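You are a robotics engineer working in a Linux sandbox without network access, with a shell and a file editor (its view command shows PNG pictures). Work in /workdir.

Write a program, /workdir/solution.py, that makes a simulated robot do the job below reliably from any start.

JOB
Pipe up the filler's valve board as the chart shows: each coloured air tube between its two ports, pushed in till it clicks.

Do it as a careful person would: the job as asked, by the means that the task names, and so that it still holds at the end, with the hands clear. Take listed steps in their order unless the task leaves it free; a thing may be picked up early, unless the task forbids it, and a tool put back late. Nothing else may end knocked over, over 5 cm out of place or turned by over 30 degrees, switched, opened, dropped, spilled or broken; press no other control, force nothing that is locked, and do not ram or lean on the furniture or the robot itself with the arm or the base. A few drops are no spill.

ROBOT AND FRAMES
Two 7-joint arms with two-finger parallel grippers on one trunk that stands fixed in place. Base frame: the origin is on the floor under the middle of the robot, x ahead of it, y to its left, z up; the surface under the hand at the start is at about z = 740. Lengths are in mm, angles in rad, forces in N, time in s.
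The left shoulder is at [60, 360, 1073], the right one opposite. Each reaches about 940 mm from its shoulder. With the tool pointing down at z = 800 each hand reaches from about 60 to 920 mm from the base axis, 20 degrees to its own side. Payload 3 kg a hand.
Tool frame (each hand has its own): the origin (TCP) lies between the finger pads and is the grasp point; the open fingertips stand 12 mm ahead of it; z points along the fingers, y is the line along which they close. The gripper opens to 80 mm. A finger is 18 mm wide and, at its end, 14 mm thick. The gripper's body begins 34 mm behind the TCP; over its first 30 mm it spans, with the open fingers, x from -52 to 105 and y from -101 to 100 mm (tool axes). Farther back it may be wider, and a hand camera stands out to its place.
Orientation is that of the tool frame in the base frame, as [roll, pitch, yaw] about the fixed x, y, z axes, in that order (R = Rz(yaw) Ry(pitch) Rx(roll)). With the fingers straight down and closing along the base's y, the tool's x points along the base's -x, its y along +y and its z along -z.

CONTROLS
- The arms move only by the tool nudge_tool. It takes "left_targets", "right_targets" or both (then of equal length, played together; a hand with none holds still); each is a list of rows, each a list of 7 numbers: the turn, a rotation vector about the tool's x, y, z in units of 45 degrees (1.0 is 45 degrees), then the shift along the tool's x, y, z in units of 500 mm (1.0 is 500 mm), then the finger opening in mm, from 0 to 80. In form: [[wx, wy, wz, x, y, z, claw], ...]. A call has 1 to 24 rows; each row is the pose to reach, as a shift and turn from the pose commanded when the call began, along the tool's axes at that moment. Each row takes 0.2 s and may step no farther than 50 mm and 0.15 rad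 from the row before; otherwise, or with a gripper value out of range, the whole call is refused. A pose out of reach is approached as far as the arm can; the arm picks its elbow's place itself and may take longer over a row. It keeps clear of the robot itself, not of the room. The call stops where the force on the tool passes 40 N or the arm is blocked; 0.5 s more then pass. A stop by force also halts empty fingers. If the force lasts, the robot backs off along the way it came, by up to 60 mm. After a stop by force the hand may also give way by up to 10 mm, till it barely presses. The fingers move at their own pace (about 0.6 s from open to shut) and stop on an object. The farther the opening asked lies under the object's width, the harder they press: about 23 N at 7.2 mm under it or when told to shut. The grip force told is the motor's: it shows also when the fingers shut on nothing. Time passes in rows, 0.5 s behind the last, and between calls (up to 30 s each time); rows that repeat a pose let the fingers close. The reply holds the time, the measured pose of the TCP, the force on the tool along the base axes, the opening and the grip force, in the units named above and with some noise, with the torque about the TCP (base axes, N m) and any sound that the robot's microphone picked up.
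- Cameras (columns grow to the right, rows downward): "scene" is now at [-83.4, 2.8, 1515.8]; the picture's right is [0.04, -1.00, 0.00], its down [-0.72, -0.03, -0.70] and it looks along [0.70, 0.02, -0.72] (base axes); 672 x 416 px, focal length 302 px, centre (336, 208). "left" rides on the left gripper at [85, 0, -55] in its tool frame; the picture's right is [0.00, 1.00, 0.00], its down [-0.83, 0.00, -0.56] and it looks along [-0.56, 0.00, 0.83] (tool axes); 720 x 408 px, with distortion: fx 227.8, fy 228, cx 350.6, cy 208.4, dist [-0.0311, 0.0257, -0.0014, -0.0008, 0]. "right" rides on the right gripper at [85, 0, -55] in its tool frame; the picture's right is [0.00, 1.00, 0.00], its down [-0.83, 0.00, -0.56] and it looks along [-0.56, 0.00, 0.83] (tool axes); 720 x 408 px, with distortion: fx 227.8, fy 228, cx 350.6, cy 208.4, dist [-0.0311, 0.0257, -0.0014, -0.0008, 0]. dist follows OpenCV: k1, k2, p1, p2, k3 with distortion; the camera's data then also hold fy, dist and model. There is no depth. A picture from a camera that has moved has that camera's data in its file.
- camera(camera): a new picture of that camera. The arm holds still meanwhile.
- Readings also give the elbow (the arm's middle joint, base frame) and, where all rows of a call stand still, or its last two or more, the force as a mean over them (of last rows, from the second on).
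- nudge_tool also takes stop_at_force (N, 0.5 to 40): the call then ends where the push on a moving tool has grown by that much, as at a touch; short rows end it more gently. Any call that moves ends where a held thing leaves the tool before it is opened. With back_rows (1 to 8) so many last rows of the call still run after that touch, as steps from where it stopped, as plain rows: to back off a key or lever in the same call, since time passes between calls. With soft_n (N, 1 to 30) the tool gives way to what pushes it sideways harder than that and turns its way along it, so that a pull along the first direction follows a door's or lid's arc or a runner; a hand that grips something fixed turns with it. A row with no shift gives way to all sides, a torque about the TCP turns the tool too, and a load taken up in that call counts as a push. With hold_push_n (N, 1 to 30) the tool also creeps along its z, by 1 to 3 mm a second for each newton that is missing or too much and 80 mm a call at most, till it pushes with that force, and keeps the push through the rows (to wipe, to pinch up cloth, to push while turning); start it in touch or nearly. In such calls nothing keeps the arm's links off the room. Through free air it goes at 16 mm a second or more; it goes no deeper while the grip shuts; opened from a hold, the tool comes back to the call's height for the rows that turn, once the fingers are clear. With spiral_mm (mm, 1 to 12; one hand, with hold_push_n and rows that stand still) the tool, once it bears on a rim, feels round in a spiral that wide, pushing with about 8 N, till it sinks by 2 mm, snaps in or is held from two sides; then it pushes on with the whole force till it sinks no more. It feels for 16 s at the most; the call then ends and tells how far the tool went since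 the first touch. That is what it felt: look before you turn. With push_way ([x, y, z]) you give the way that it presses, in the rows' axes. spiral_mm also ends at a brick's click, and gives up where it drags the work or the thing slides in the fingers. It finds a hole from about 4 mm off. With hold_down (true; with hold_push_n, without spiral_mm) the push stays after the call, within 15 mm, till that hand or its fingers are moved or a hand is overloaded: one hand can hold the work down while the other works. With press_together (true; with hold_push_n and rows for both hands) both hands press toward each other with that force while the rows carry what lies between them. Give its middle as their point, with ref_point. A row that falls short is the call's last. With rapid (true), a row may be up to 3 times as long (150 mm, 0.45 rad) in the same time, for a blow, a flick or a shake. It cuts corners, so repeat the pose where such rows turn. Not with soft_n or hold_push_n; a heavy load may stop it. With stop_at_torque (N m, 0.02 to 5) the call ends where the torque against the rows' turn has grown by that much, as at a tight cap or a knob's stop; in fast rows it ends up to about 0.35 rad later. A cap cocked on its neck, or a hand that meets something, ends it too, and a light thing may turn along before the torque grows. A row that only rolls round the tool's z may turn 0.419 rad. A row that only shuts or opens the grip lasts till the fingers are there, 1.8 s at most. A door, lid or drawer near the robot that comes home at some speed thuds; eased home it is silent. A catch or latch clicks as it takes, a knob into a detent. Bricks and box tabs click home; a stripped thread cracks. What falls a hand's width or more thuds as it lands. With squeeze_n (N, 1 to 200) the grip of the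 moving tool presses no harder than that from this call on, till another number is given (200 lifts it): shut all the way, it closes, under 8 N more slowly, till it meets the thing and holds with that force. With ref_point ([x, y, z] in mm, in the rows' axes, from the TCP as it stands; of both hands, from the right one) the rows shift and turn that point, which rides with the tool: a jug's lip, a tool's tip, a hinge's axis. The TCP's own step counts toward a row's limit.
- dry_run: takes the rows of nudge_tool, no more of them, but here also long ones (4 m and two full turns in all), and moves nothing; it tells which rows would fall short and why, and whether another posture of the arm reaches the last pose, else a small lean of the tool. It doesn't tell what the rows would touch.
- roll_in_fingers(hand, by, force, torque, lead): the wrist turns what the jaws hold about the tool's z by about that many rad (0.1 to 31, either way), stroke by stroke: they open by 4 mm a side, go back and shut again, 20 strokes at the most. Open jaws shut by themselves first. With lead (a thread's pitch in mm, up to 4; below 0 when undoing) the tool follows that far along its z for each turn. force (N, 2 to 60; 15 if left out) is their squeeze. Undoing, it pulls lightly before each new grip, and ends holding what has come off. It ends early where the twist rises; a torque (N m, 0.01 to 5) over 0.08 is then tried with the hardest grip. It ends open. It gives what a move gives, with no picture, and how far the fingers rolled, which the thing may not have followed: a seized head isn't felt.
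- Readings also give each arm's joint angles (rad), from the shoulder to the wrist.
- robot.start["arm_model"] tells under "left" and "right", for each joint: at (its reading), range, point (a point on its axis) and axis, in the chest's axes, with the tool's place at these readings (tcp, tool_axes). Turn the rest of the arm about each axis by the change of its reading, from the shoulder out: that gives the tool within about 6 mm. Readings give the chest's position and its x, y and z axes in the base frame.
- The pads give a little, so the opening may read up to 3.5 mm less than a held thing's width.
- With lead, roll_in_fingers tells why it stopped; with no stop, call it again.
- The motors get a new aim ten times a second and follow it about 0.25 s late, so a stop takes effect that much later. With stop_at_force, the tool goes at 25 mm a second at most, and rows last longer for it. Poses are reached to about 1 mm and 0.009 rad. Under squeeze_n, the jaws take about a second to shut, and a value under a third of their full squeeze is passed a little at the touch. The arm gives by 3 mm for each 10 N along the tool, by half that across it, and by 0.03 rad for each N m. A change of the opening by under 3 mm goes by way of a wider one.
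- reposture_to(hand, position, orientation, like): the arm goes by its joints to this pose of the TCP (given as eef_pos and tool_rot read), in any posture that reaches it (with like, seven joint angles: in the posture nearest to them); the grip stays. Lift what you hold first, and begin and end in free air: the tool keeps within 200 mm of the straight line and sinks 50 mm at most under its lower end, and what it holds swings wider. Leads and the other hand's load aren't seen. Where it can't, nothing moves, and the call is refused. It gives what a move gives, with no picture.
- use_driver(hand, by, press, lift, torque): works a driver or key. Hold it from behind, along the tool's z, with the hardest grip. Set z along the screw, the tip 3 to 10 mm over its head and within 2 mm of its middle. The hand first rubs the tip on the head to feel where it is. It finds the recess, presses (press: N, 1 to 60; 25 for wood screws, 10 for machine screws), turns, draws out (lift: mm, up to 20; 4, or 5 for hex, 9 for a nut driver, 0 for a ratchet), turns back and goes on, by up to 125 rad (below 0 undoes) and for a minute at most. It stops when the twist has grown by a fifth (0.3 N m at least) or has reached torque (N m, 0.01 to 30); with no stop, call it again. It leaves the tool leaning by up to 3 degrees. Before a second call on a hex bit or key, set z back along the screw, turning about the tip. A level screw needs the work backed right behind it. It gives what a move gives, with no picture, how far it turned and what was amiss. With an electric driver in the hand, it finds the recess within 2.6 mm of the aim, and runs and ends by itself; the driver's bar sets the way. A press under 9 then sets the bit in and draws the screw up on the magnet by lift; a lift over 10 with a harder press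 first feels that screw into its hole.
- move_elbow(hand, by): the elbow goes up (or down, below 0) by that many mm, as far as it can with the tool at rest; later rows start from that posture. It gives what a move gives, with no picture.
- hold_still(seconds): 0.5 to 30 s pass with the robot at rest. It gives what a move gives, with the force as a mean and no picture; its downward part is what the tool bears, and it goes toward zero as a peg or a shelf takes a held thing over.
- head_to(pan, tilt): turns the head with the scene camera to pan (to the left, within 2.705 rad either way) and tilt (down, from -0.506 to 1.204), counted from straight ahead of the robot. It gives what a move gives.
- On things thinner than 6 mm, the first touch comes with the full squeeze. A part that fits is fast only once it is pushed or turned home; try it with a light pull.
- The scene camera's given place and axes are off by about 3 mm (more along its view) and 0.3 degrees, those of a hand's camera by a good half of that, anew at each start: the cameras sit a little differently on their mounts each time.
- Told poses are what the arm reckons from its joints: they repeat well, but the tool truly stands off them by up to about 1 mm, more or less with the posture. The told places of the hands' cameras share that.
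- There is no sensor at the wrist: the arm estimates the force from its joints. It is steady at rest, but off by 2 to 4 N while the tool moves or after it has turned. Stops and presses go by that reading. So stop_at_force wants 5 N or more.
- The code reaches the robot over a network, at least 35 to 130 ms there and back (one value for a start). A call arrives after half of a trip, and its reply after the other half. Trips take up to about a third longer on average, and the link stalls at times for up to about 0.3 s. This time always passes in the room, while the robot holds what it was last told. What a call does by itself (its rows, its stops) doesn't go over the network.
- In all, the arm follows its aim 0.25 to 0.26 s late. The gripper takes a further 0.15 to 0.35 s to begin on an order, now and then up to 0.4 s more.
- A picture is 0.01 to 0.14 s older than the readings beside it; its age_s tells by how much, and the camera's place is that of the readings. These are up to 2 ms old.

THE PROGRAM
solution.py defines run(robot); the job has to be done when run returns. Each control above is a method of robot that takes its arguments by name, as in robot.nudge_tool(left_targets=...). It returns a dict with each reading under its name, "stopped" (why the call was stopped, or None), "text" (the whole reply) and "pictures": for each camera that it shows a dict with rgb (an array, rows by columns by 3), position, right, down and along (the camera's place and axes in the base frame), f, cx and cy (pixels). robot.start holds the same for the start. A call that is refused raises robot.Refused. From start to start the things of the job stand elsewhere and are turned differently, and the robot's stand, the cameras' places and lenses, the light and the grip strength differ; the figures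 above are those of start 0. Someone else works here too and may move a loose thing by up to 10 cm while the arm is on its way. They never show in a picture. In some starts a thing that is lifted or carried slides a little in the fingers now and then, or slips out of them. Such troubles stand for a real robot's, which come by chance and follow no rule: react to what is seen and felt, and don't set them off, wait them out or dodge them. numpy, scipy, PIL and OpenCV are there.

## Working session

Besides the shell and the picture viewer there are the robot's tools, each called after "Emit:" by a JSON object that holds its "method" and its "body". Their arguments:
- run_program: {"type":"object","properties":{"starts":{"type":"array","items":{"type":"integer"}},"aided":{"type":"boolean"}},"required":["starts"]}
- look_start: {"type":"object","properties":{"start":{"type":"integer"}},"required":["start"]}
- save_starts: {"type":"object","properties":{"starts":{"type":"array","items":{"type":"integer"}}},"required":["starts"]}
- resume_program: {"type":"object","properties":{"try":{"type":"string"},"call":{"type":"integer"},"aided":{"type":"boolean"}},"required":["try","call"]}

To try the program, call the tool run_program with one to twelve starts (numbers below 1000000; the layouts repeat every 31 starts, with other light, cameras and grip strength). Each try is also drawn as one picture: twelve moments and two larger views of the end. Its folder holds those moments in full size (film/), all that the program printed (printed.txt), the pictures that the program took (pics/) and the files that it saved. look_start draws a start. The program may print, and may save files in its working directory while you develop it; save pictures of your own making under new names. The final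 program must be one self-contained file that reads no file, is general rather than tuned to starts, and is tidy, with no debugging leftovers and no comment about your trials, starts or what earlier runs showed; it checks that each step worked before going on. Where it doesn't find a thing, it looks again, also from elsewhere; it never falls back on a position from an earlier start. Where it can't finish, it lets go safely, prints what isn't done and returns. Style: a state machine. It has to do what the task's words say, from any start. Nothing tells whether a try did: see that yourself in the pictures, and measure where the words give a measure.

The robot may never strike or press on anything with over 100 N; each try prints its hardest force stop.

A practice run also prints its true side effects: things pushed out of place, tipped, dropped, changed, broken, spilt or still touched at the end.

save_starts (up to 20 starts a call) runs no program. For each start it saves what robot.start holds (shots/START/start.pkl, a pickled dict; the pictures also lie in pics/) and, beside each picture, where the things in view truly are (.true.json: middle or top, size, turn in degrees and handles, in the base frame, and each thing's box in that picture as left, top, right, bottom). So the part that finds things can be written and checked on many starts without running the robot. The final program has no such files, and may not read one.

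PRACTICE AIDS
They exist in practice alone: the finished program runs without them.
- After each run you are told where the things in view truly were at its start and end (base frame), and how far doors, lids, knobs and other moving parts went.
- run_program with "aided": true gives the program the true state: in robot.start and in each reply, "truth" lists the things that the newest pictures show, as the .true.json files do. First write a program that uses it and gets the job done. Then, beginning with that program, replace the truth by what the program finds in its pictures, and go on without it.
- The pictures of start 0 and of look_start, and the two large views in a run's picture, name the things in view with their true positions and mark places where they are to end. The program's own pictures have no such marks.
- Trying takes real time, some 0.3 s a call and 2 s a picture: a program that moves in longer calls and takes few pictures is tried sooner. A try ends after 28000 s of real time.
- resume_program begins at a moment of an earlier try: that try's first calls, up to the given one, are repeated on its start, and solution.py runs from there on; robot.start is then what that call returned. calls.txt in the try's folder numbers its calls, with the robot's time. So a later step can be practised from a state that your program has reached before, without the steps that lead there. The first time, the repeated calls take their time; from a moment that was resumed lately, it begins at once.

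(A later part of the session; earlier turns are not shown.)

View /workdir/v/c.png

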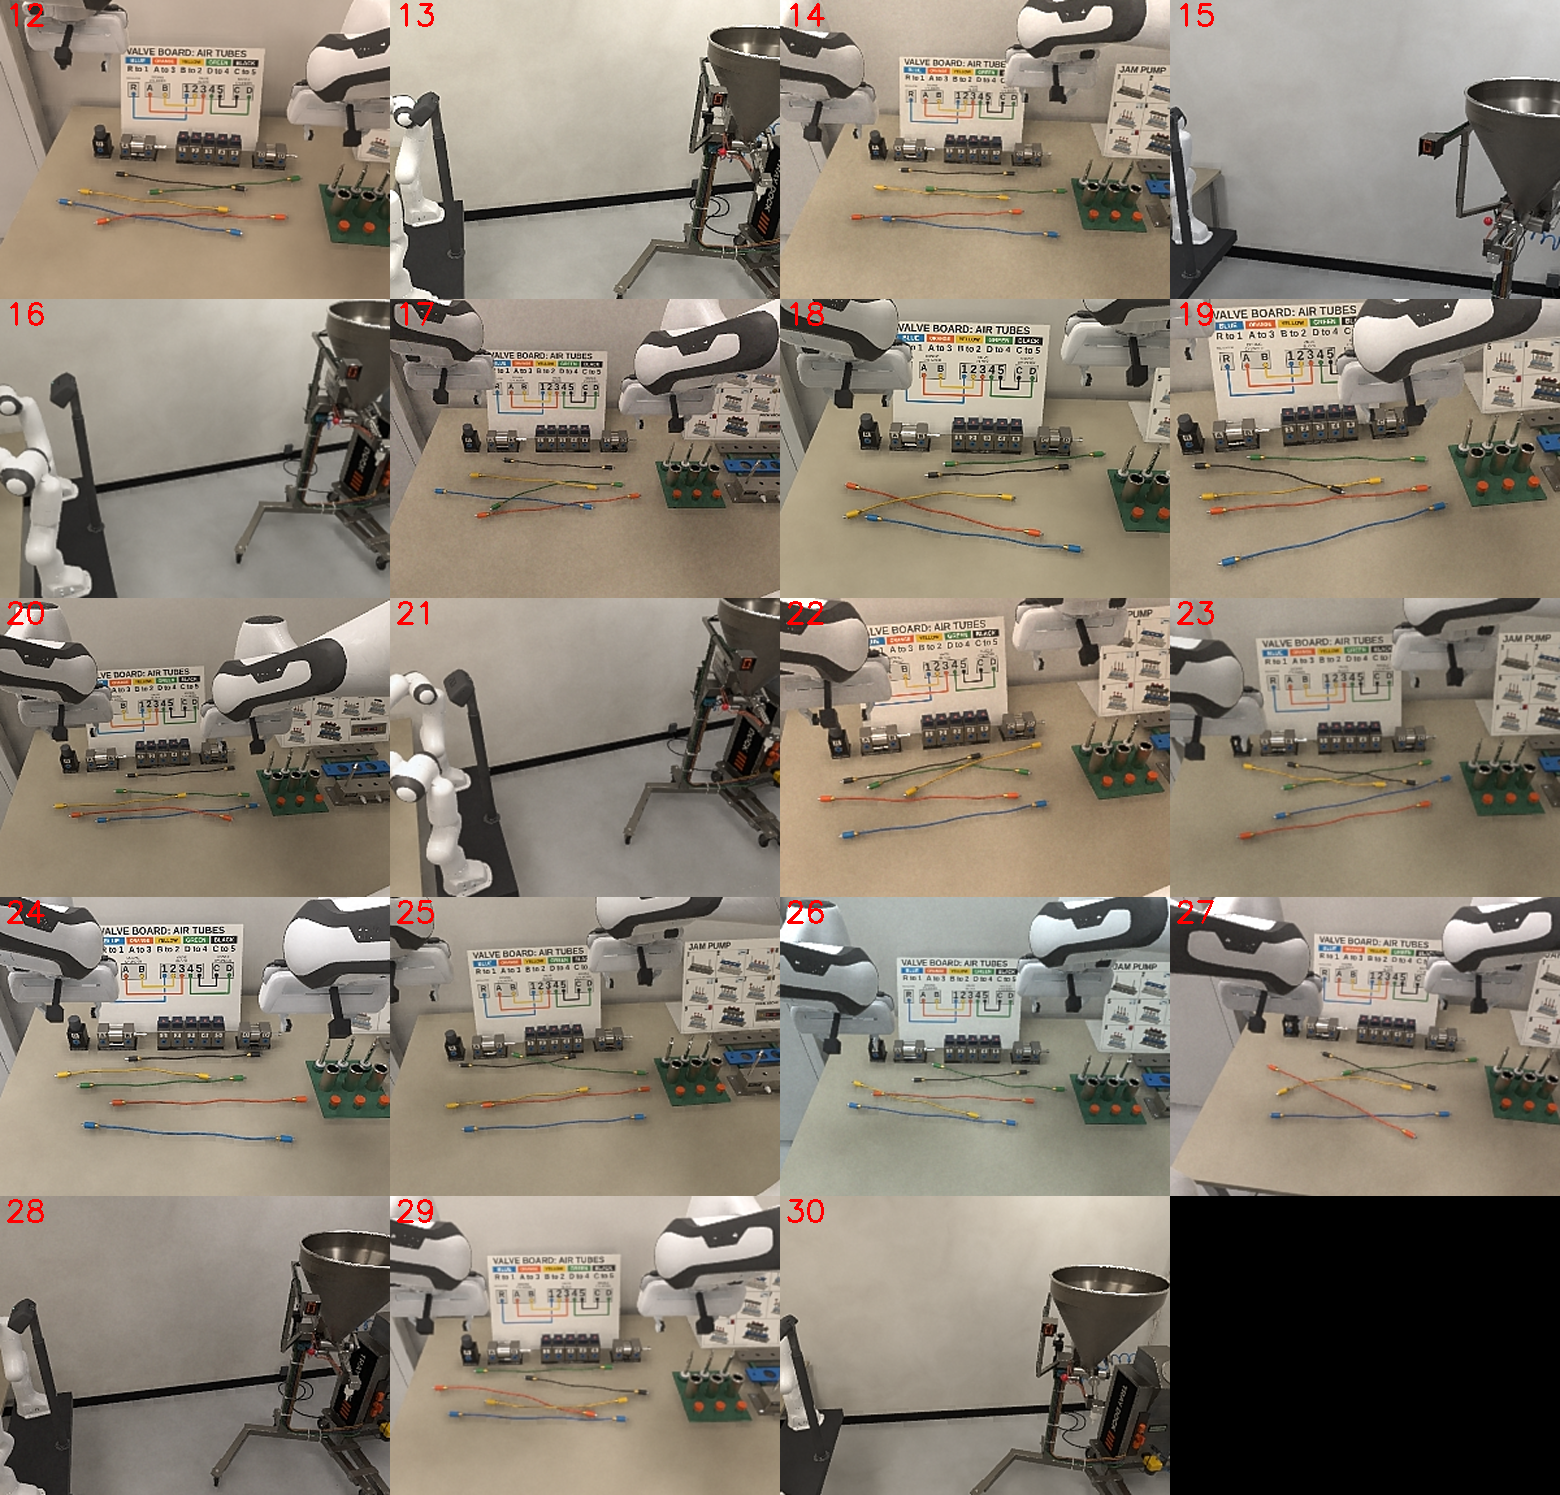

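```bash
cd /workdir; python3 -c "
import json
for i in range(31):
    T={}
    for c in ('scene','left','right'):
        for t in json.load(open(f'shots/{i}/pics/000_{c}.true.json'))['things']:
            T[(t['name'],tuple(t['centre']))]=t
    print(i,' '.join('%s(%d,%d,%d)'%(k[0][:3],*k[1]) for k in sorted(T) if 'plug' in k[0]), [(k[0],k[1]) for k in T if 'plug' not in k[0] and 'tube' not in k[0]][:1])
"
cat > solution.py <<'EOF'
import numpy as np, pickle, time
from scipy.spatial.transform import Rotation as Rot
DOWN=np.diag([-1.,1,-1])
def rot(yaw=0,tilt=0):
    return Rot.from_euler('z',yaw,degrees=True).as_matrix()@Rot.from_euler('y',-tilt,degrees=True).as_matrix()@DOWN
class R:
    def __init__(s,robot): s.r=robot; s.last=robot.start
    def pose(s,h): return np.array(s.last[h+'_eef_pos']),Rot.from_euler('xyz',s.last[h+'_tool_rot']).as_matrix()
    def go(s,h,p,Rm,g,**k):
        p0,R0=s.pose(h)
        d=R0.T@(np.array(p)-p0); w=Rot.from_matrix(R0.T@Rm).as_rotvec()
        n=int(max(np.linalg.norm(d)/40,np.linalg.norm(w)/0.14))+1
        rows=[list(w*(i+1)/n/(np.pi/4))+list(d*(i+1)/n/500)+[g] for i in range(n)]
        t=time.time()
        s.last=s.r.nudge_tool(**{h+'_targets':rows[:24]},**k)
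        print(h,p,s.last[h+'_eef_pos'],s.last[h+'_joint angles'],s.last['stopped'],s.last['clock'],time.time()-t,list(s.last['pictures']))
        if n>24: s.go(h,p,Rm,g,**k)
def run(robot):
    r=R(robot)
    print([a for a in dir(robot) if not a.startswith('_')])
    r.go('right',[450,-350,1050],rot(),80)
    print(r.last['text']); print(r.last.keys())
    for p,y,t in [([650,80,1000],0,0),([680,80,900],0,10),([700,300,830],0,20),([700,200,830],0,20),([700,100,830],0,20),([700,0,830],0,20),([740,0,810],0,25),([740,30,810],0,25),([740,230,810],0,25),([730,320,820],0,25),([700,320,900],0,0),([780,100,900],-90,0),([740,150,860],-90,20)]:
        r.go('left',p,rot(y,t),80)
        t=time.time()
        c=robot.camera(camera='left')
        print(time.time()-t)
    print(c['text'],c.keys())
    r.go('left',[550,100,950],rot(-90,70),80)
    r.go('right',[550,-50,950],rot(0,0),15)
    robot.camera(camera='left');robot.camera(camera='right')
    r.go('right',[550,-50,950],rot(90,0),15)
    robot.camera(camera='left');robot.camera(camera='right')
EOF
```

```text
0 bla(723,-50,748) bla(735,292,748) blu(457,-241,747) blu(482,220,747) gre(685,156,747) gre(694,-244,747) ora(569,248,747) ora(597,-212,747) yel(640,-93,747) yel(678,284,747) [('piston', (681.0, -340.0, 802.0))]
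1 bla(669,-129,747) bla(722,208,747) blu(470,-81,747) blu(588,365,747) gre(624,194,747) gre(648,-207,748) ora(526,-215,747) ora(617,233,747) yel(585,-259,747) yel(714,100,748) [('check valve', (547.0, -390.0, 763.0))]
2 bla(605,-265,747) bla(721,56,747) blu(504,343,747) blu(561,-107,748) gre(623,232,747) gre(638,-168,752) ora(500,-282,747) ora(560,172,747) yel(635,349,747) yel(708,-25,748) [('check valve', (547.0, -390.0, 763.0))]
3 bla(702,246,747) bla(719,-95,747) blu(573,-192,747) blu(642,261,747) gre(721,78,747) gre(753,-322,747) ora(508,-282,747) ora(565,176,747) yel(606,-44,747) yel(668,332,747) [('cylinder', (613.0, -390.0, 781.0))]
4 bla(660,209,747) bla(749,-119,748) blu(491,324,747) blu(505,-137,747) gre(697,-250,747) gre(730,149,747) ora(554,-160,747) ora(605,299,747) yel(572,-254,747) yel(600,126,747) [('cylinder', (613.0, -390.0, 781.0))]
5 bla(670,-113,747) bla(716,225,747) blu(457,197,747) blu(510,-262,747) gre(639,101,747) gre(664,-300,747) ora(636,325,747) ora(735,-125,748) yel(716,-233,747) yel(730,149,747) [('check valve', (547.0, -390.0, 763.0))]
6 bla(701,57,747) bla(713,-284,747) blu(482,-209,747) blu(512,252,747) gre(624,222,747) gre(645,-178,747) ora(557,-185,747) ora(571,276,747) yel(587,-112,747) yel(692,254,747) [('cylinder', (613.0, -390.0, 781.0))]
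7 bla(645,152,748) bla(689,-183,747) blu(481,-248,747) blu(486,214,747) gre(628,-143,748) gre(715,249,747) ora(575,132,747) ora(675,-317,747) yel(563,-50,748) yel(649,316,747) [('check valve', (547.0, -390.0, 763.0))]
8 bla(699,227,747) bla(718,-114,747) blu(463,322,747) blu(501,-138,747) gre(631,-205,747) gre(686,174,747) ora(552,-86,747) ora(677,359,747) yel(525,134,748) yel(709,-198,747) [('cylinder', (613.0, -340.0, 781.0))]
9 bla(677,-215,748) bla(697,126,748) blu(464,-225,747) blu(526,232,747) gre(734,61,747) gre(749,-339,747) ora(554,-177,747) ora(562,284,747) yel(645,305,747) yel(741,-63,748) [('cylinder', (613.0, -390.0, 781.0))]
10 bla(689,177,747) bla(707,-164,747) blu(494,-314,747) blu(513,147,747) gre(635,196,747) gre(647,-206,747) ora(547,-233,747) ora(565,228,747) yel(721,-228,747) yel(726,153,747) [('check valve', (547.0, -390.0, 763.0))]
11 bla(722,119,747) bla(735,-222,747) blu(469,-150,747) blu(562,302,747) gre(590,-307,747) gre(642,91,747) ora(517,-298,747) ora(568,161,747) yel(605,-83,747) yel(616,298,747) [('check valve', (547.0, -390.0, 763.0))]
12 bla(671,-88,748) bla(694,252,747) blu(518,-76,747) blu(574,382,747) gre(635,145,747) gre(727,-246,747) ora(518,264,748) ora(579,-191,747) yel(590,-44,747) yel(617,336,747) [('cylinder', (613.0, -340.0, 781.0))]
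13 bla(626,184,747) bla(722,-143,747) blu(488,-219,747) blu(507,242,747) gre(406,-223,748) gre(730,-290,748) ora(526,-359,747) ora(556,101,747) yel(610,-99,747) yel(696,271,747) [('check valve', (547.0, -440.0, 763.0))]
14 bla(715,222,747) bla(721,-119,747) blu(488,-222,747) blu(513,239,747) gre(637,132,747) gre(653,-269,747) ora(514,329,747) ora(563,-130,747) yel(615,-94,747) yel(633,287,747) [('cylinder', (613.0, -340.0, 781.0))]
15 bla(769,61,747) bla(784,-280,747) blu(590,-217,747) blu(662,239,747) gre(666,-404,747) gre(695,-3,747) ora(531,-377,747) ora(596,80,747) yel(729,174,747) yel(749,-207,747) [('check valve', (597.0, -490.0, 763.0))]
16 bla(704,153,747) bla(713,-189,747) blu(517,-105,747) blu(571,353,747) gre(662,109,747) gre(672,-292,747) ora(509,229,747) ora(532,-226,747) yel(610,-21,747) yel(686,353,747) [('cylinder', (613.0, -390.0, 781.0))]
17 bla(682,-148,747) bla(717,191,747) blu(516,-69,748) blu(579,388,747) gre(518,205,748) gre(605,-171,747) ora(486,240,747) ora(558,-216,747) yel(593,-88,748) yel(647,290,747) [('cylinder', (613.0, -340.0, 781.0))]
18 bla(670,92,747) bla(714,-246,747) blu(457,-236,747) blu(523,221,747) gre(713,51,747) gre(768,-347,747) ora(497,-151,747) ora(622,292,747) yel(532,272,747) yel(602,-94,747) [('cylinder', (613.0, -390.0, 781.0))]
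19 bla(598,-66,748) bla(714,250,747) blu(434,167,747) blu(521,-286,747) gre(673,-279,747) gre(728,119,747) ora(568,201,747) ora(578,-261,747) yel(613,223,747) yel(615,-158,747) [('check valve', (547.0, -390.0, 763.0))]
20 bla(727,66,747) bla(730,-276,747) blu(544,153,747) blu(556,-308,747) gre(603,-296,747) gre(658,102,747) ora(517,-219,748) ora(572,233,748) yel(612,287,747) yel(620,-94,747) [('check valve', (547.0, -390.0, 763.0))]
21 bla(639,230,747) bla(735,-98,748) blu(517,331,747) blu(552,-126,747) gre(691,-287,747) gre(718,113,747) ora(482,-321,747) ora(560,134,747) yel(665,362,747) yel(720,-15,748) [('check valve', (547.0, -390.0, 763.0))]
22 bla(671,152,747) bla(711,-188,747) blu(498,147,747) blu(520,-314,747) gre(633,-301,747) gre(644,86,747) ora(557,-253,747) ora(616,205,747) yel(608,-4,747) yel(728,-363,747) [('cylinder', (613.0, -490.0, 781.0))]
23 bla(634,-207,747) bla(718,124,747) blu(533,141,747) blu(646,-306,747) gre(632,129,747) gre(713,-264,747) ora(475,222,747) ora(556,-232,747) yel(631,-123,747) yel(716,248,747) [('cylinder', (613.0, -390.0, 781.0))]
24 bla(723,117,747) bla(737,-225,747) blu(452,-256,747) blu(495,204,747) gre(624,234,747) gre(646,-167,747) ora(565,145,747) ora(572,-317,747) yel(655,-77,747) yel(664,300,747) [('check valve', (547.0, -390.0, 763.0))]
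25 bla(735,243,747) bla(743,-97,747) blu(483,-257,747) blu(485,204,747) gre(650,-304,747) gre(766,79,747) ora(565,161,747) ora(583,-300,747) yel(572,263,747) yel(598,-118,747) [('cylinder', (613.0, -390.0, 781.0))]
26 bla(678,129,747) bla(718,-210,747) blu(512,-149,747) blu(568,309,747) gre(645,-315,748) gre(745,70,748) ora(595,-214,747) ora(616,247,748) yel(537,-45,747) yel(657,317,747) [('cylinder', (613.0, -390.0, 781.0))]
27 bla(598,-142,747) bla(691,186,747) blu(436,282,747) blu(504,-175,747) gre(620,111,748) gre(731,-274,747) ora(426,-82,747) ora(610,342,748) yel(521,287,747) yel(588,-71,747) [('cylinder', (613.0, -340.0, 781.0))]
28 bla(720,-120,747) bla(734,221,747) blu(461,-244,747) blu(487,217,747) gre(636,133,747) gre(684,-265,747) ora(500,-157,747) ora(583,296,747) yel(594,-81,747) yel(638,298,747) [('cylinder', (613.0, -390.0, 781.0))]
29 bla(627,-251,747) bla(696,83,747) blu(529,-173,747) blu(561,287,747) gre(733,239,747) gre(738,-162,747) ora(550,-91,747) ora(663,350,747) yel(598,-188,747) yel(602,190,747) [('check valve', (547.0, -390.0, 763.0))]
30 bla(698,129,747) bla(757,-206,747) blu(532,256,747) blu(565,-197,747) gre(738,-366,747) gre(752,33,748) ora(490,-358,747) ora(549,99,747) yel(623,234,747) yel(746,-126,749) [('cylinder', (613.0, -440.0, 781.0))]
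```

Emit:
{"method": "run_program", "body": {"starts": [0], "aided": true}}

```text
start 0: the program ran to its end; ended at 34 s after 34 calls; force stops 0; side effects: none; picture: runs/003_start0/film.png
truly, at the start (base frame, mm): blue air tube middle [469.0, -11.0, 743.0]; blue plug middle [482.0, 220.0, 747.0], turned 176.0 degrees; blue plug middle [457.0, -241.0, 747.0], turned -2.0 degrees; orange air tube middle [583.0, 18.0, 743.0]; orange plug middle [569.0, 248.0, 747.0], turned 4.0 degrees; orange plug middle [597.0, -212.0, 747.0], turned -175.0 degrees; yellow air tube middle [646.0, 96.0, 744.0]; yellow plug middle [678.0, 284.0, 747.0], turned 168.0 degrees; yellow plug middle [640.0, -93.0, 747.0], turned 6.0 degrees; green air tube middle [699.0, -44.0, 744.0]; green plug middle [685.0, 156.0, 747.0], turned 9.0 degrees; green plug middle [694.0, -244.0, 747.0], turned 177.0 degrees; black air tube middle [727.0, 121.0, 744.0]; black plug middle [735.0, 292.0, 748.0], turned 168.0 degrees; black plug middle [723.0, -50.0, 748.0], turned 153.0 degrees; piston middle [681.0, -340.0, 802.0], turned -90.0 degrees
truly, at the end (base frame, mm): blue air tube middle [469.0, -11.0, 743.0]; blue plug middle [482.0, 220.0, 747.0], turned 176.0 degrees; blue plug middle [457.0, -241.0, 747.0], turned -2.0 degrees; orange air tube middle [583.0, 18.0, 743.0]; orange plug middle [569.0, 248.0, 747.0], turned 4.0 degrees; orange plug middle [597.0, -212.0, 747.0], turned -175.0 degrees; yellow air tube middle [646.0, 96.0, 744.0]; yellow plug middle [640.0, -93.0, 747.0], turned 6.0 degrees; green air tube middle [699.0, -44.0, 744.0]; green plug middle [685.0, 156.0, 747.0], turned 9.0 degrees; green plug middle [694.0, -244.0, 747.0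], turned 177.0 degrees; black air tube middle [727.0, 121.0, 744.0]; black plug middle [735.0, 292.0, 748.0], turned 168.0 degrees; black plug middle [723.0, -50.0, 748.0], turned 153.0 degrees; cylinder middle [613.0, -340.0, 781.0], turned 90.0 degrees; check valve middle [547.0, -340.0, 763.0], turned 90.0 degrees
th', 'right_finger_force', 'right_joint angles', 'right_elbow', "right joints allow a turn about the tool's z of", 'chest position', 'chest axes', 'head pan, tilt', 'truth', 'pictures'])
left [650, 80, 1000] [650.2, 79.9, 1000.5] [0.293, 0.387, 0.171, 1.73, -0.077, 1.033, 0.494] None 4.2 1.2925810813903809 []
0.9235451221466064
left [680, 80, 900] [680.4, 79.4, 900.7] [0.335, 0.534, 0.106, 1.82, -0.206, 0.639, 0.576] None 5.5 0.9547815322875977 []
1.033367395401001
left [700, 300, 830] [699.6, 299.1, 829.6] [0.052, 0.564, 0.019, 2.091, -0.264, 0.145, 0.323] None 8.1 1.858367681503296 []
0.8056821823120117
left [700, 200, 830] [699.3, 202.0, 830.1] [0.281, 0.593, -0.056, 2.023, -0.271, 0.192, 0.501] None 10.2 1.6611621379852295 []
0.8133461475372314
left [700, 100, 830] [699.6, 98.8, 830.5] [0.469, 0.665, -0.093, 1.88, -0.269, 0.288, 0.648] None 11.7 1.098351240158081 []
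0.9955024719238281
left [700, 0, 830] [700.3, 1.4, 831.0] [0.62, 0.771, -0.113, 1.67, -0.262, 0.414, 0.78] None 13.0 1.0833287239074707 []
0.8548877239227295
left [740, 0, 810] [739.9, -1.6, 810.0] [0.621, 0.906, -0.154, 1.522, -0.283, 0.358, 0.794] None 14.1 0.6502621173858643 []
0.8209118843078613
left [740, 30, 810] [740.3, 30.2, 809.7] [0.585, 0.866, -0.155, 1.604, -0.288, 0.302, 0.763] None 15.0 0.6749608516693115 []
0.8692817687988281
left [740, 230, 810] [739.9, 230.1, 810.7] [0.234, 0.712, -0.077, 1.92, -0.312, 0.082, 0.489] None 16.7 1.1606929302215576 []
1.0246798992156982
left [730, 320, 820] [729.0, 319.2, 819.1] [0.024, 0.649, -0.002, 2.016, -0.321, 0.04, 0.349] None 18.8 1.2600741386413574 []
0.7584810256958008
left [700, 320, 900] [700.6, 320.2, 900.3] [-0.173, 0.501, 0.255, 1.848, -0.166, 0.815, 0.166] None 21.0 1.1864631175994873 []
0.7702364921569824
left [780, 100, 900] [780.4, 100.5, 900.8] [0.044, 0.956, 0.492, 1.129, -0.436, 1.154, -1.042] None 24.1 2.2340192794799805 []
1.0510060787200928
left [740, 150, 860] [739.5, 150.2, 859.3] [-0.339, 0.88, 0.707, 1.602, -0.265, 0.759, -1.234] None 25.6 1.123739242553711 []
1.0128793716430664
taken dict_keys(['stopped', 'text', 'taken', 'truth', 'pictures'])
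left [550, 100, 950] [549.9, 99.9, 949.9] [-1.136, 1.239, 1.384, 2.407, 0.091, 0.325, -1.696] None 27.9 1.5934884548187256 []
right [550, -50, 950] [550.6, -51.6, 950.2] [0.335, 0.246, 0.232, 2.087, -0.077, 0.815, 0.618] None 31.0 2.518298387527466 []
right [550, -50, 950] [550.4, -49.8, 951.0] [0.166, 0.262, 0.412, 2.08, -0.145, 0.826, -0.908] None 34.2 1.936577558517456 []
```

```bash
cd /workdir; ls runs/003_start0 runs/003_start0/pics | tr '\n' ' '; head -32 runs/003_start0/printed.txt | cut -c1-200; head -5 runs/003_start0/calls.txt | cut -c1-200
python3 -c "
import cv2,glob,numpy as np
f=sorted(glob.glob('runs/003_start0/pics/*left.png'))
print(f)
ims=[cv2.imread(x) for x in f]
cv2.imwrite('v/a.png',np.vstack([np.hstack(ims[i:i+2]) for i in (1,3,7,9)]))
"
```

```text
runs/003_start0: calls.txt film film.png pics printed.txt solution.py  runs/003_start0/pics: 000_left.json 000_left.png 000_right.json 000_right.png 000_scene.json 000_scene.png 003_left.json 003_left.png 006_left.json 006_left.png 008_left.json 008_left.png 010_left.json 010_left.png 013_left.json 013_left.png 015_left.json 015_left.png 017_left.json 017_left.png 019_left.json 019_left.png 022_left.json 022_left.png 024_left.json 024_left.png 026_left.json 026_left.png 029_left.json 029_left.png 031_left.json 031_left.png 035_left.json 035_left.png 036_right.json 036_right.png 038_left.json 038_left.png 039_right.json 039_right.png ['Refused', 'start']
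right [450, -350, 1050] [449.5, -349.7, 1049.4] [0.094, -0.464, -0.066, 2.601, -0.033, 1.002, 0.051] None 2.2 1.5935723781585693 []
clock: 2.2
left_eef_pos: [576.9, 344.9, 1041.1]
left_tool_rot: [3.141, 0.0, -3.141]
left_contact_force: [-2.3, 0.5, 1.1]
left_wrist_torque: [-0.13, -0.27, -0.07]
left_grip_width: 79.9
left_finger_force: 0.0
left_joint angles: [0.035, -0.058, -0.005, 2.218, 0.0, 0.981, 0.03]
left_elbow: [123.9, 358.0, 1393.0]
right_eef_pos: [449.5, -349.7, 1049.4]
right_tool_rot: [3.14, 0.003, -3.138]
right_contact_force: [0.5, 0.4, 0.0]
right_wrist_torque: [-0.11, 0.08, 0.01]
right_grip_width: 79.9
right_finger_force: 0.0
right_joint angles: [0.094, -0.464, -0.066, 2.601, -0.033, 1.002, 0.051]
right_elbow: [-7.2, -372.1, 1392.0]
right joints allow a turn about the tool's z of: [2.967, -4.538]
chest position: [0.5, 0.1, 1073.0]
chest axes: [[1.0, -0.0001, -0.0003], [0.0001, 1.0, -0.0001], [0.0003, 0.0001, 1.0]]
head pan, tilt: [0.035, 0.801]
dict_keys(['stopped', 'text', 'clock', 'left_eef_pos', 'left_tool_rot', 'left_contact_force', 'left_wrist_torque', 'left_grip_width', 'left_finger_force', 'left_joint angles', 'left_elbow', 'right_eef
left [650, 80, 1000] [650.2, 79.9, 1000.5] [0.293, 0.387, 0.171, 1.73, -0.077, 1.033, 0.494] None 4.2 1.2925810813903809 []
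0.9235451221466064
left [680, 80, 900] [680.4, 79.4, 900.7] [0.335, 0.534, 0.106, 1.82, -0.206, 0.639, 0.576] None 5.5 0.9547815322875977 []
1.033367395401001
left [700, 300, 830] [699.6, 299.1, 829.6] [0.052, 0.564, 0.019, 2.091, -0.264, 0.145, 0.323] None 8.1 1.858367681503296 []
0.8056821823120117
left [700, 200, 830] [699.3, 202.0, 830.1] [0.281, 0.593, -0.056, 2.023, -0.271, 0.192, 0.501] None 10.2 1.6611621379852295 []
0.8133461475372314
1 2.2 s nudge_tool
2 4.2 s nudge_tool
3 4.3 s camera
4 5.5 s nudge_tool
5 5.6 s camera
['runs/003_start0/pics/000_left.png', 'runs/003_start0/pics/003_left.png', 'runs/003_start0/pics/006_left.png', 'runs/003_start0/pics/008_left.png', 'runs/003_start0/pics/010_left.png', 'runs/003_start0/pics/013_left.png', 'runs/003_start0/pics/015_left.png', 'runs/003_start0/pics/017_left.png', 'runs/003_start0/pics/019_left.png', 'runs/003_start0/pics/022_left.png', 'runs/003_start0/pics/024_left.png', 'runs/003_start0/pics/026_left.png', 'runs/003_start0/pics/029_left.png', 'runs/003_start0/pics/031_left.png', 'runs/003_start0/pics/035_left.png', 'runs/003_start0/pics/038_left.png']
```

View /workdir/v/a.png

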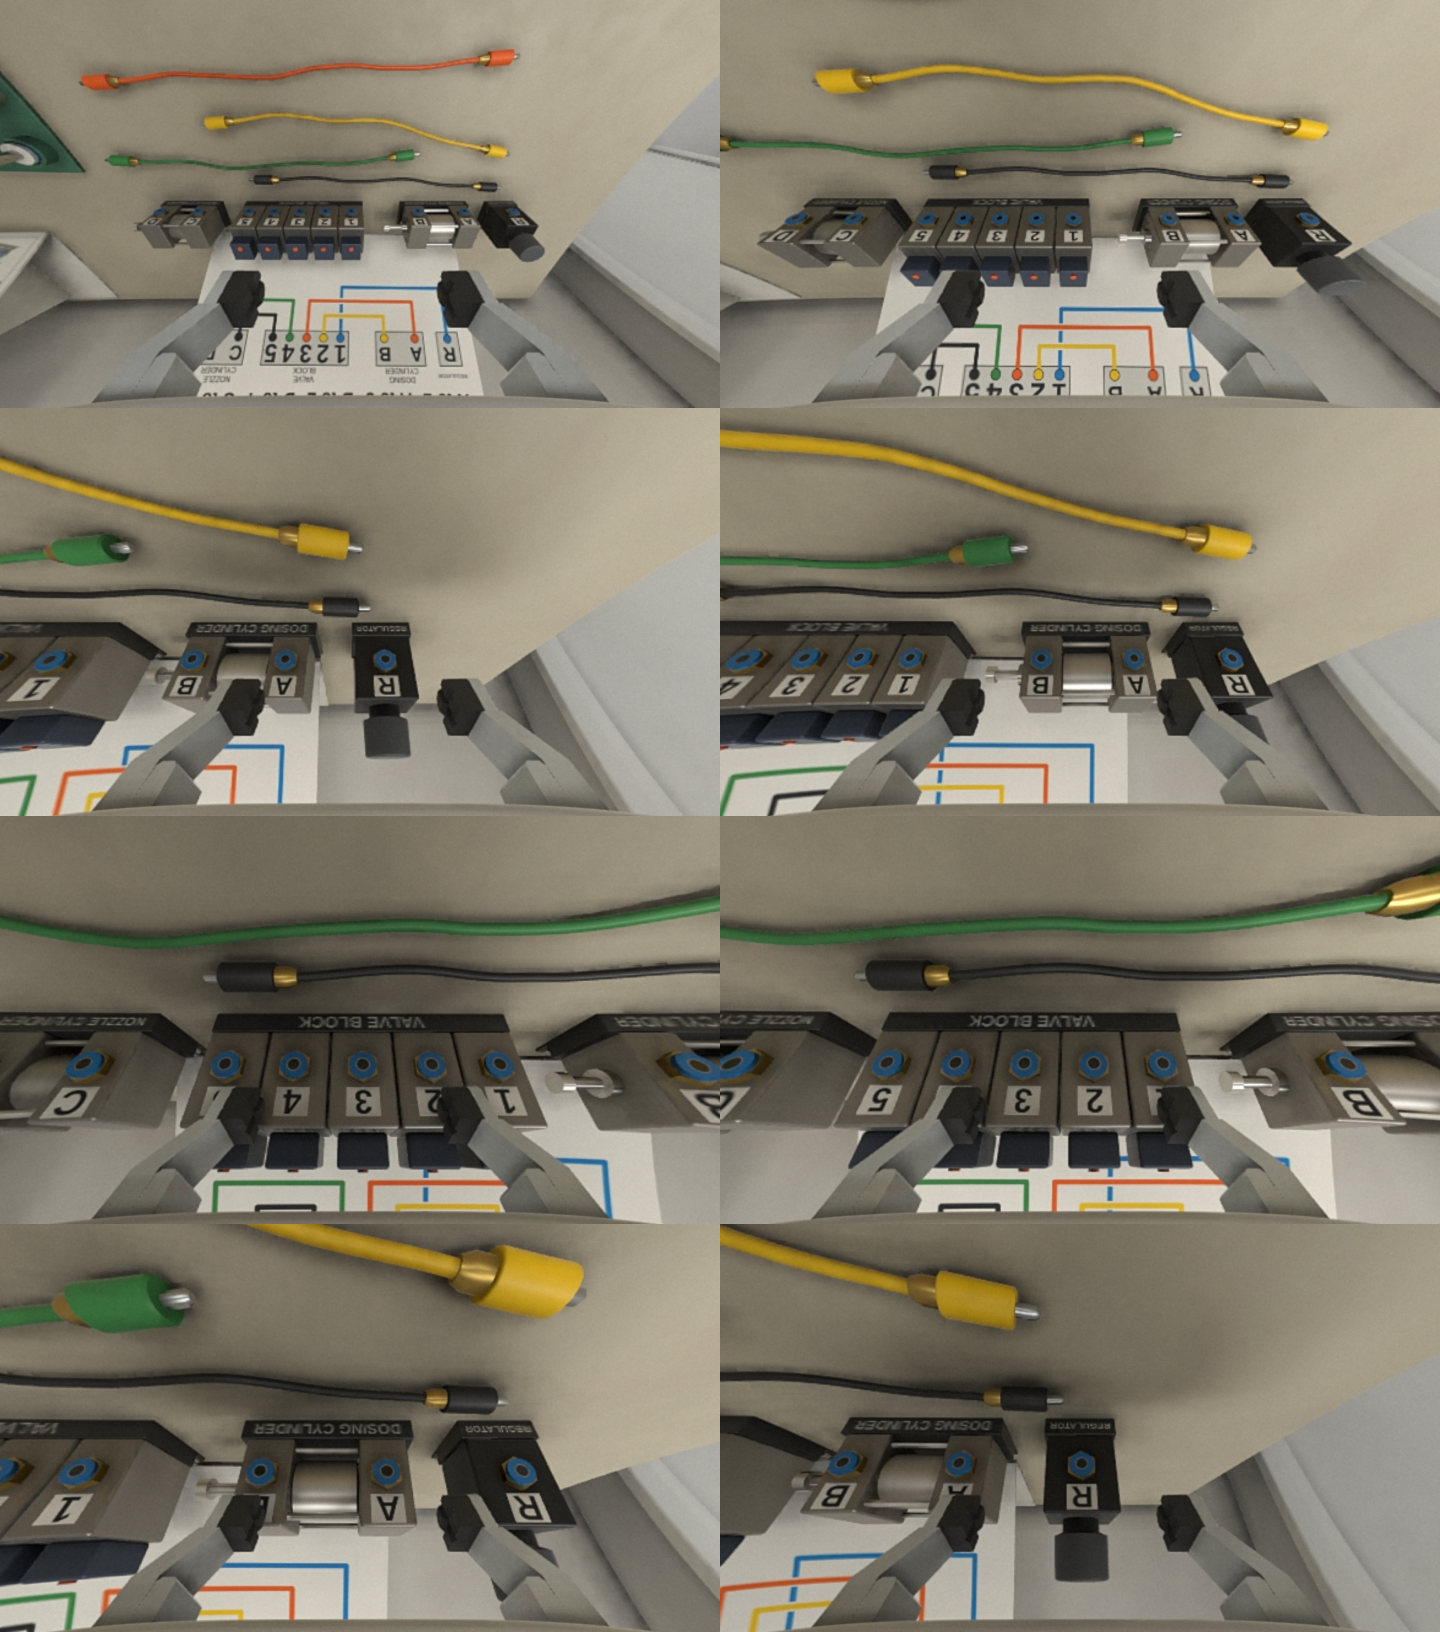

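```bash
cd /workdir; python3 -c "
import cv2,glob,numpy as np
ims=[cv2.imread('runs/003_start0/pics/'+x+'.png') for x in ['029_left','031_left','035_left','038_left','036_right','026_left']]
cv2.imwrite('v/a.png',np.vstack([np.hstack(ims[i:i+2]) for i in (0,2,4)]))
"
```

```text
(no output)
```

View /workdir/v/a.png

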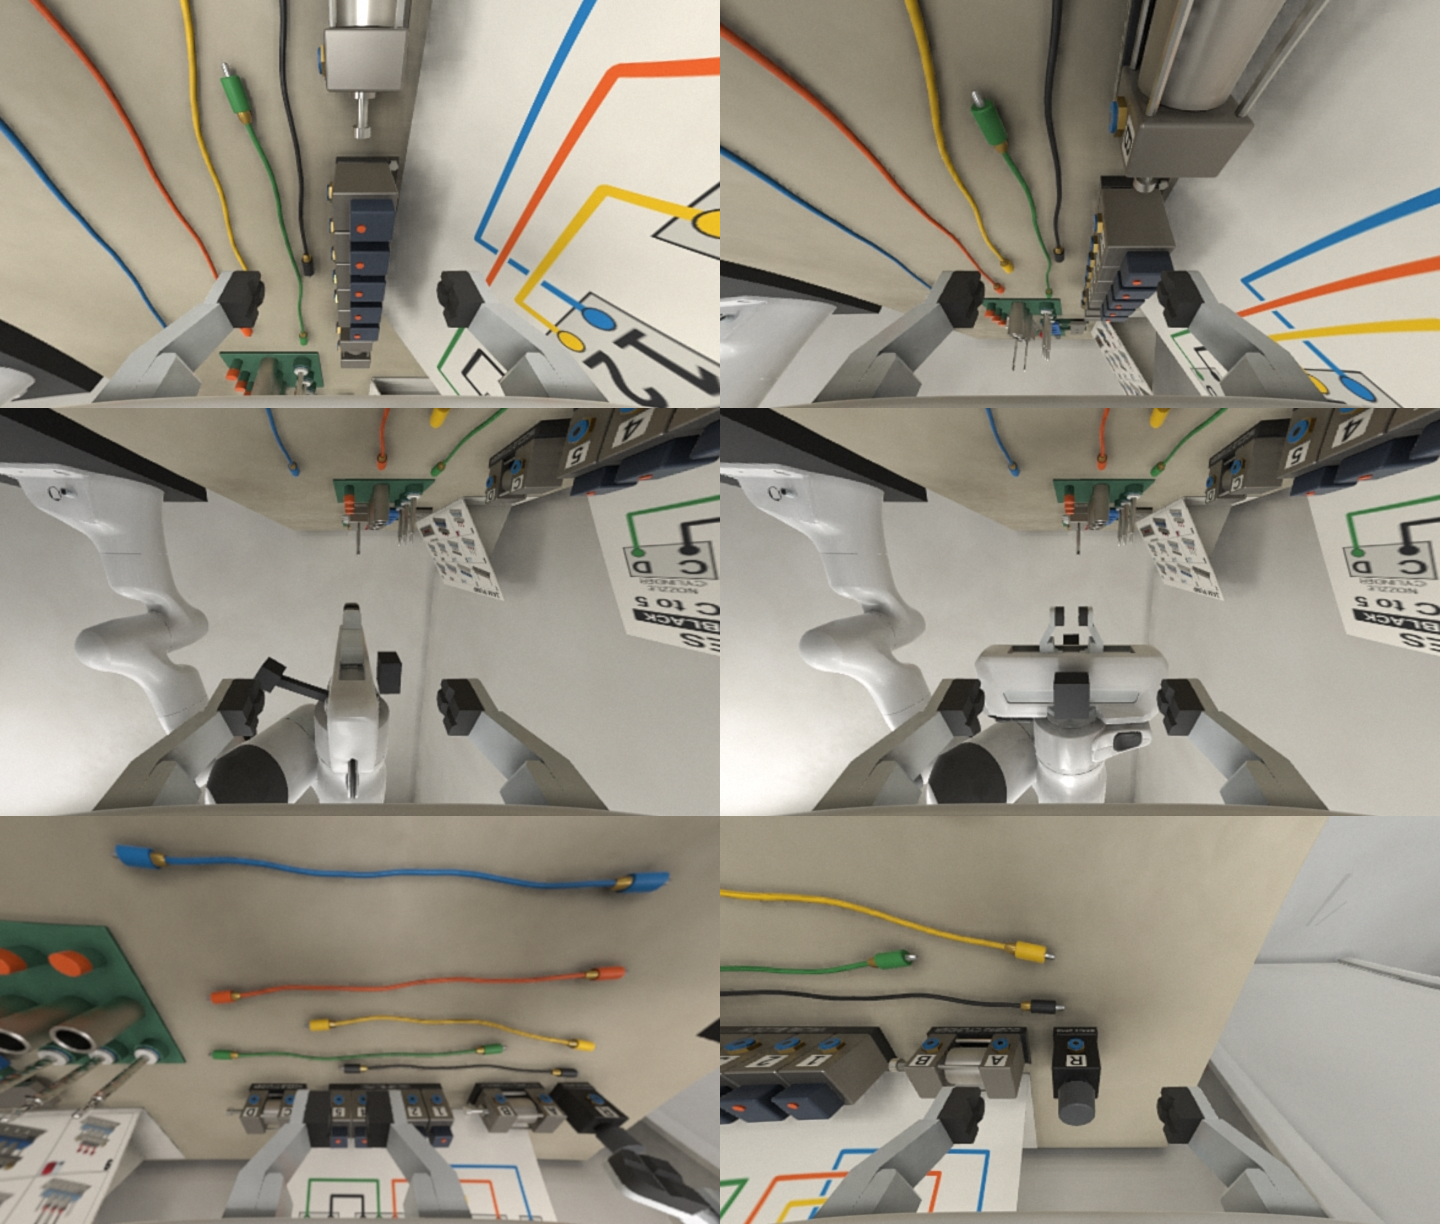

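```bash
cd /workdir; cat > dev.py <<'EOF'
import cv2, json, numpy as np, glob
np.set_printoptions(precision=2,suppress=True,linewidth=160)
def load(path):
    path=path.replace('.png','')
    d=json.load(open(path+'.json')); d['rgb']=cv2.imread(path+'.png')[...,::-1].copy(); return d
class Cam:
    def __init__(s,d):
        if isinstance(d,str): d=load(d)
        s.rgb=d['rgb']; s.p=np.array(d['position'],float); s.R=np.array([d['right'],d['down'],d['along']],float)
        s.K=np.array([[d['f'],0,d['cx']],[0,d.get('fy',d['f']),d['cy']],[0,0,1.]]); s.dist=np.array(d.get('dist',[0]*5),float)
    def rays(s,uv):
        n=cv2.undistortPoints(np.array(uv,float).reshape(-1,1,2),s.K,s.dist).reshape(-1,2)
        r=np.c_[n,np.ones(len(n))]@s.R
        return r/np.linalg.norm(r,axis=1)[:,None]
    def plane(s,uv,ax,val):
        r=s.rays(uv); return s.p+r*((val-s.p[ax])/r[:,ax])[:,None]
    def proj(s,P):
        c=(np.array(P,float).reshape(-1,3)-s.p)@s.R.T
        return cv2.projectPoints(c,np.zeros(3),np.zeros(3),s.K,s.dist)[0].reshape(-1,2)
    def ortho(s,o,u,v,w,h):
        X,Y=np.meshgrid(np.arange(w),np.arange(h))
        P=np.array(o)+X[...,None]*np.array(u)+Y[...,None]*np.array(v)
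        m=s.proj(P).reshape(h,w,2).astype(np.float32)
        return cv2.remap(s.rgb,m[...,0],m[...,1],cv2.INTER_CUBIC)
def tri(obs):
    A=0;b=0
    for c,uv in obs:
        r=c.rays(uv)[0]; M=np.eye(3)-np.outer(r,r); A=A+M; b=b+M@c.p
    P=np.linalg.solve(A,b)
    return P,[np.round(c.proj(P)[0]-uv,1) for c,uv in obs]
def save(n,im): cv2.imwrite('v/'+n+'.png',np.ascontiguousarray(im[...,::-1]))
def grid(im,step,x0,dx,y0,dy):
    im=im.copy(); o=im.copy()
    for i,x in enumerate(range(0,im.shape[1],step)):
        cv2.line(o,(x,0),(x,im.shape[0]),(255,0,255),1); cv2.putText(im,str(x0+i*dx),(x,10),0,.35,(255,0,0))
    for i,y in enumerate(range(0,im.shape[0],step)):
        cv2.line(o,(0,y),(im.shape[1],y),(255,0,255),1); cv2.putText(im,str(y0+i*dy),(0,y),0,.35,(255,0,0))
    return cv2.addWeighted(im,.8,o,.2,0)
EOF
cat > t.py <<'EOF'
from dev import *
D='runs/003_start0/pics/'
cams=[Cam(D+'%03d_left'%i) for i in (6,8,10,13,15,17,19,22,24,26)]
obs={}
for c in cams:
    f=c.rgb.astype(float); m=((f[...,2]-f[...,0])>30).astype(np.uint8)
    cs,h=cv2.findContours(m,cv2.RETR_CCOMP,cv2.CHAIN_APPROX_NONE)
    for k,hh in zip(cs,h[0]):
        if hh[3]<0 and hh[2]>=0 and len(k)>15:
            M=cv2.moments(k); uv=np.array([M['m10'],M['m01']])/M['m00']
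            P=c.plane(uv,2,772)[0]
            key=min(obs,key=lambda y:abs(y-P[1]),default=None)
            if key is None or abs(key-P[1])>15: key=P[1]; obs[key]=[]
            obs[key].append((c,uv))
for k in sorted(obs):
    if len(obs[k])>1:
        P,r=tri(obs[k]); print(P,len(r),np.abs(r).max())
c=Cam(D+'035_left')
a=grid(c.ortho([420,-51.6,1090],[1/3,0,0],[0,0,-1/3],660,480),30,130,-10,-140,10)
c=Cam(D+'038_left')
b=grid(c.ortho([440,-41,1090],[1/3,0,0],[0,0,-1/3],660,480),30,110,-10,-140,10)
c=Cam(D+'024_left')
d=grid(c.ortho([650,250,747.5],[0,1/8,0],[1/8,0,0],660,800),40,250,5,650,5)
c=Cam(D+'019_left')
e=grid(c.ortho([775,100,850],[0,-1/4,0],[0,0,-1/4],660,480),40,100,-10,850,-10)
c=Cam(D+'024_left')
f=grid(c.ortho([775,380,880],[0,-1/2,0],[0,0,-1/2],660,320),40,380,-20,880,-20)
save('a',np.vstack([np.hstack([a,b]),np.hstack([d,np.vstack([e,f])])]))
EOF
python3 t.py
```

```text
[ 761.96 -151.24  777.79] 2 0.6
[758.77 -71.44 779.01] 5 1.6
[758.54 -33.2  779.12] 5 1.3
[758.24   4.79 779.24] 6 1.2
[758.65  42.51 779.02] 5 1.3
[782.07  54.15 769.04] 4 10.0
[758.58  80.59 779.36] 5 1.0
[756.62 181.2  779.82] 3 0.6
[759.66 179.73 778.77] 4 0.7
[760.17 181.14 779.27] 2 0.3
[759.11 249.25 778.85] 2 0.4
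[758.87 249.74 779.23] 5 1.1
[758.54 324.43 779.32] 7 1.5
```

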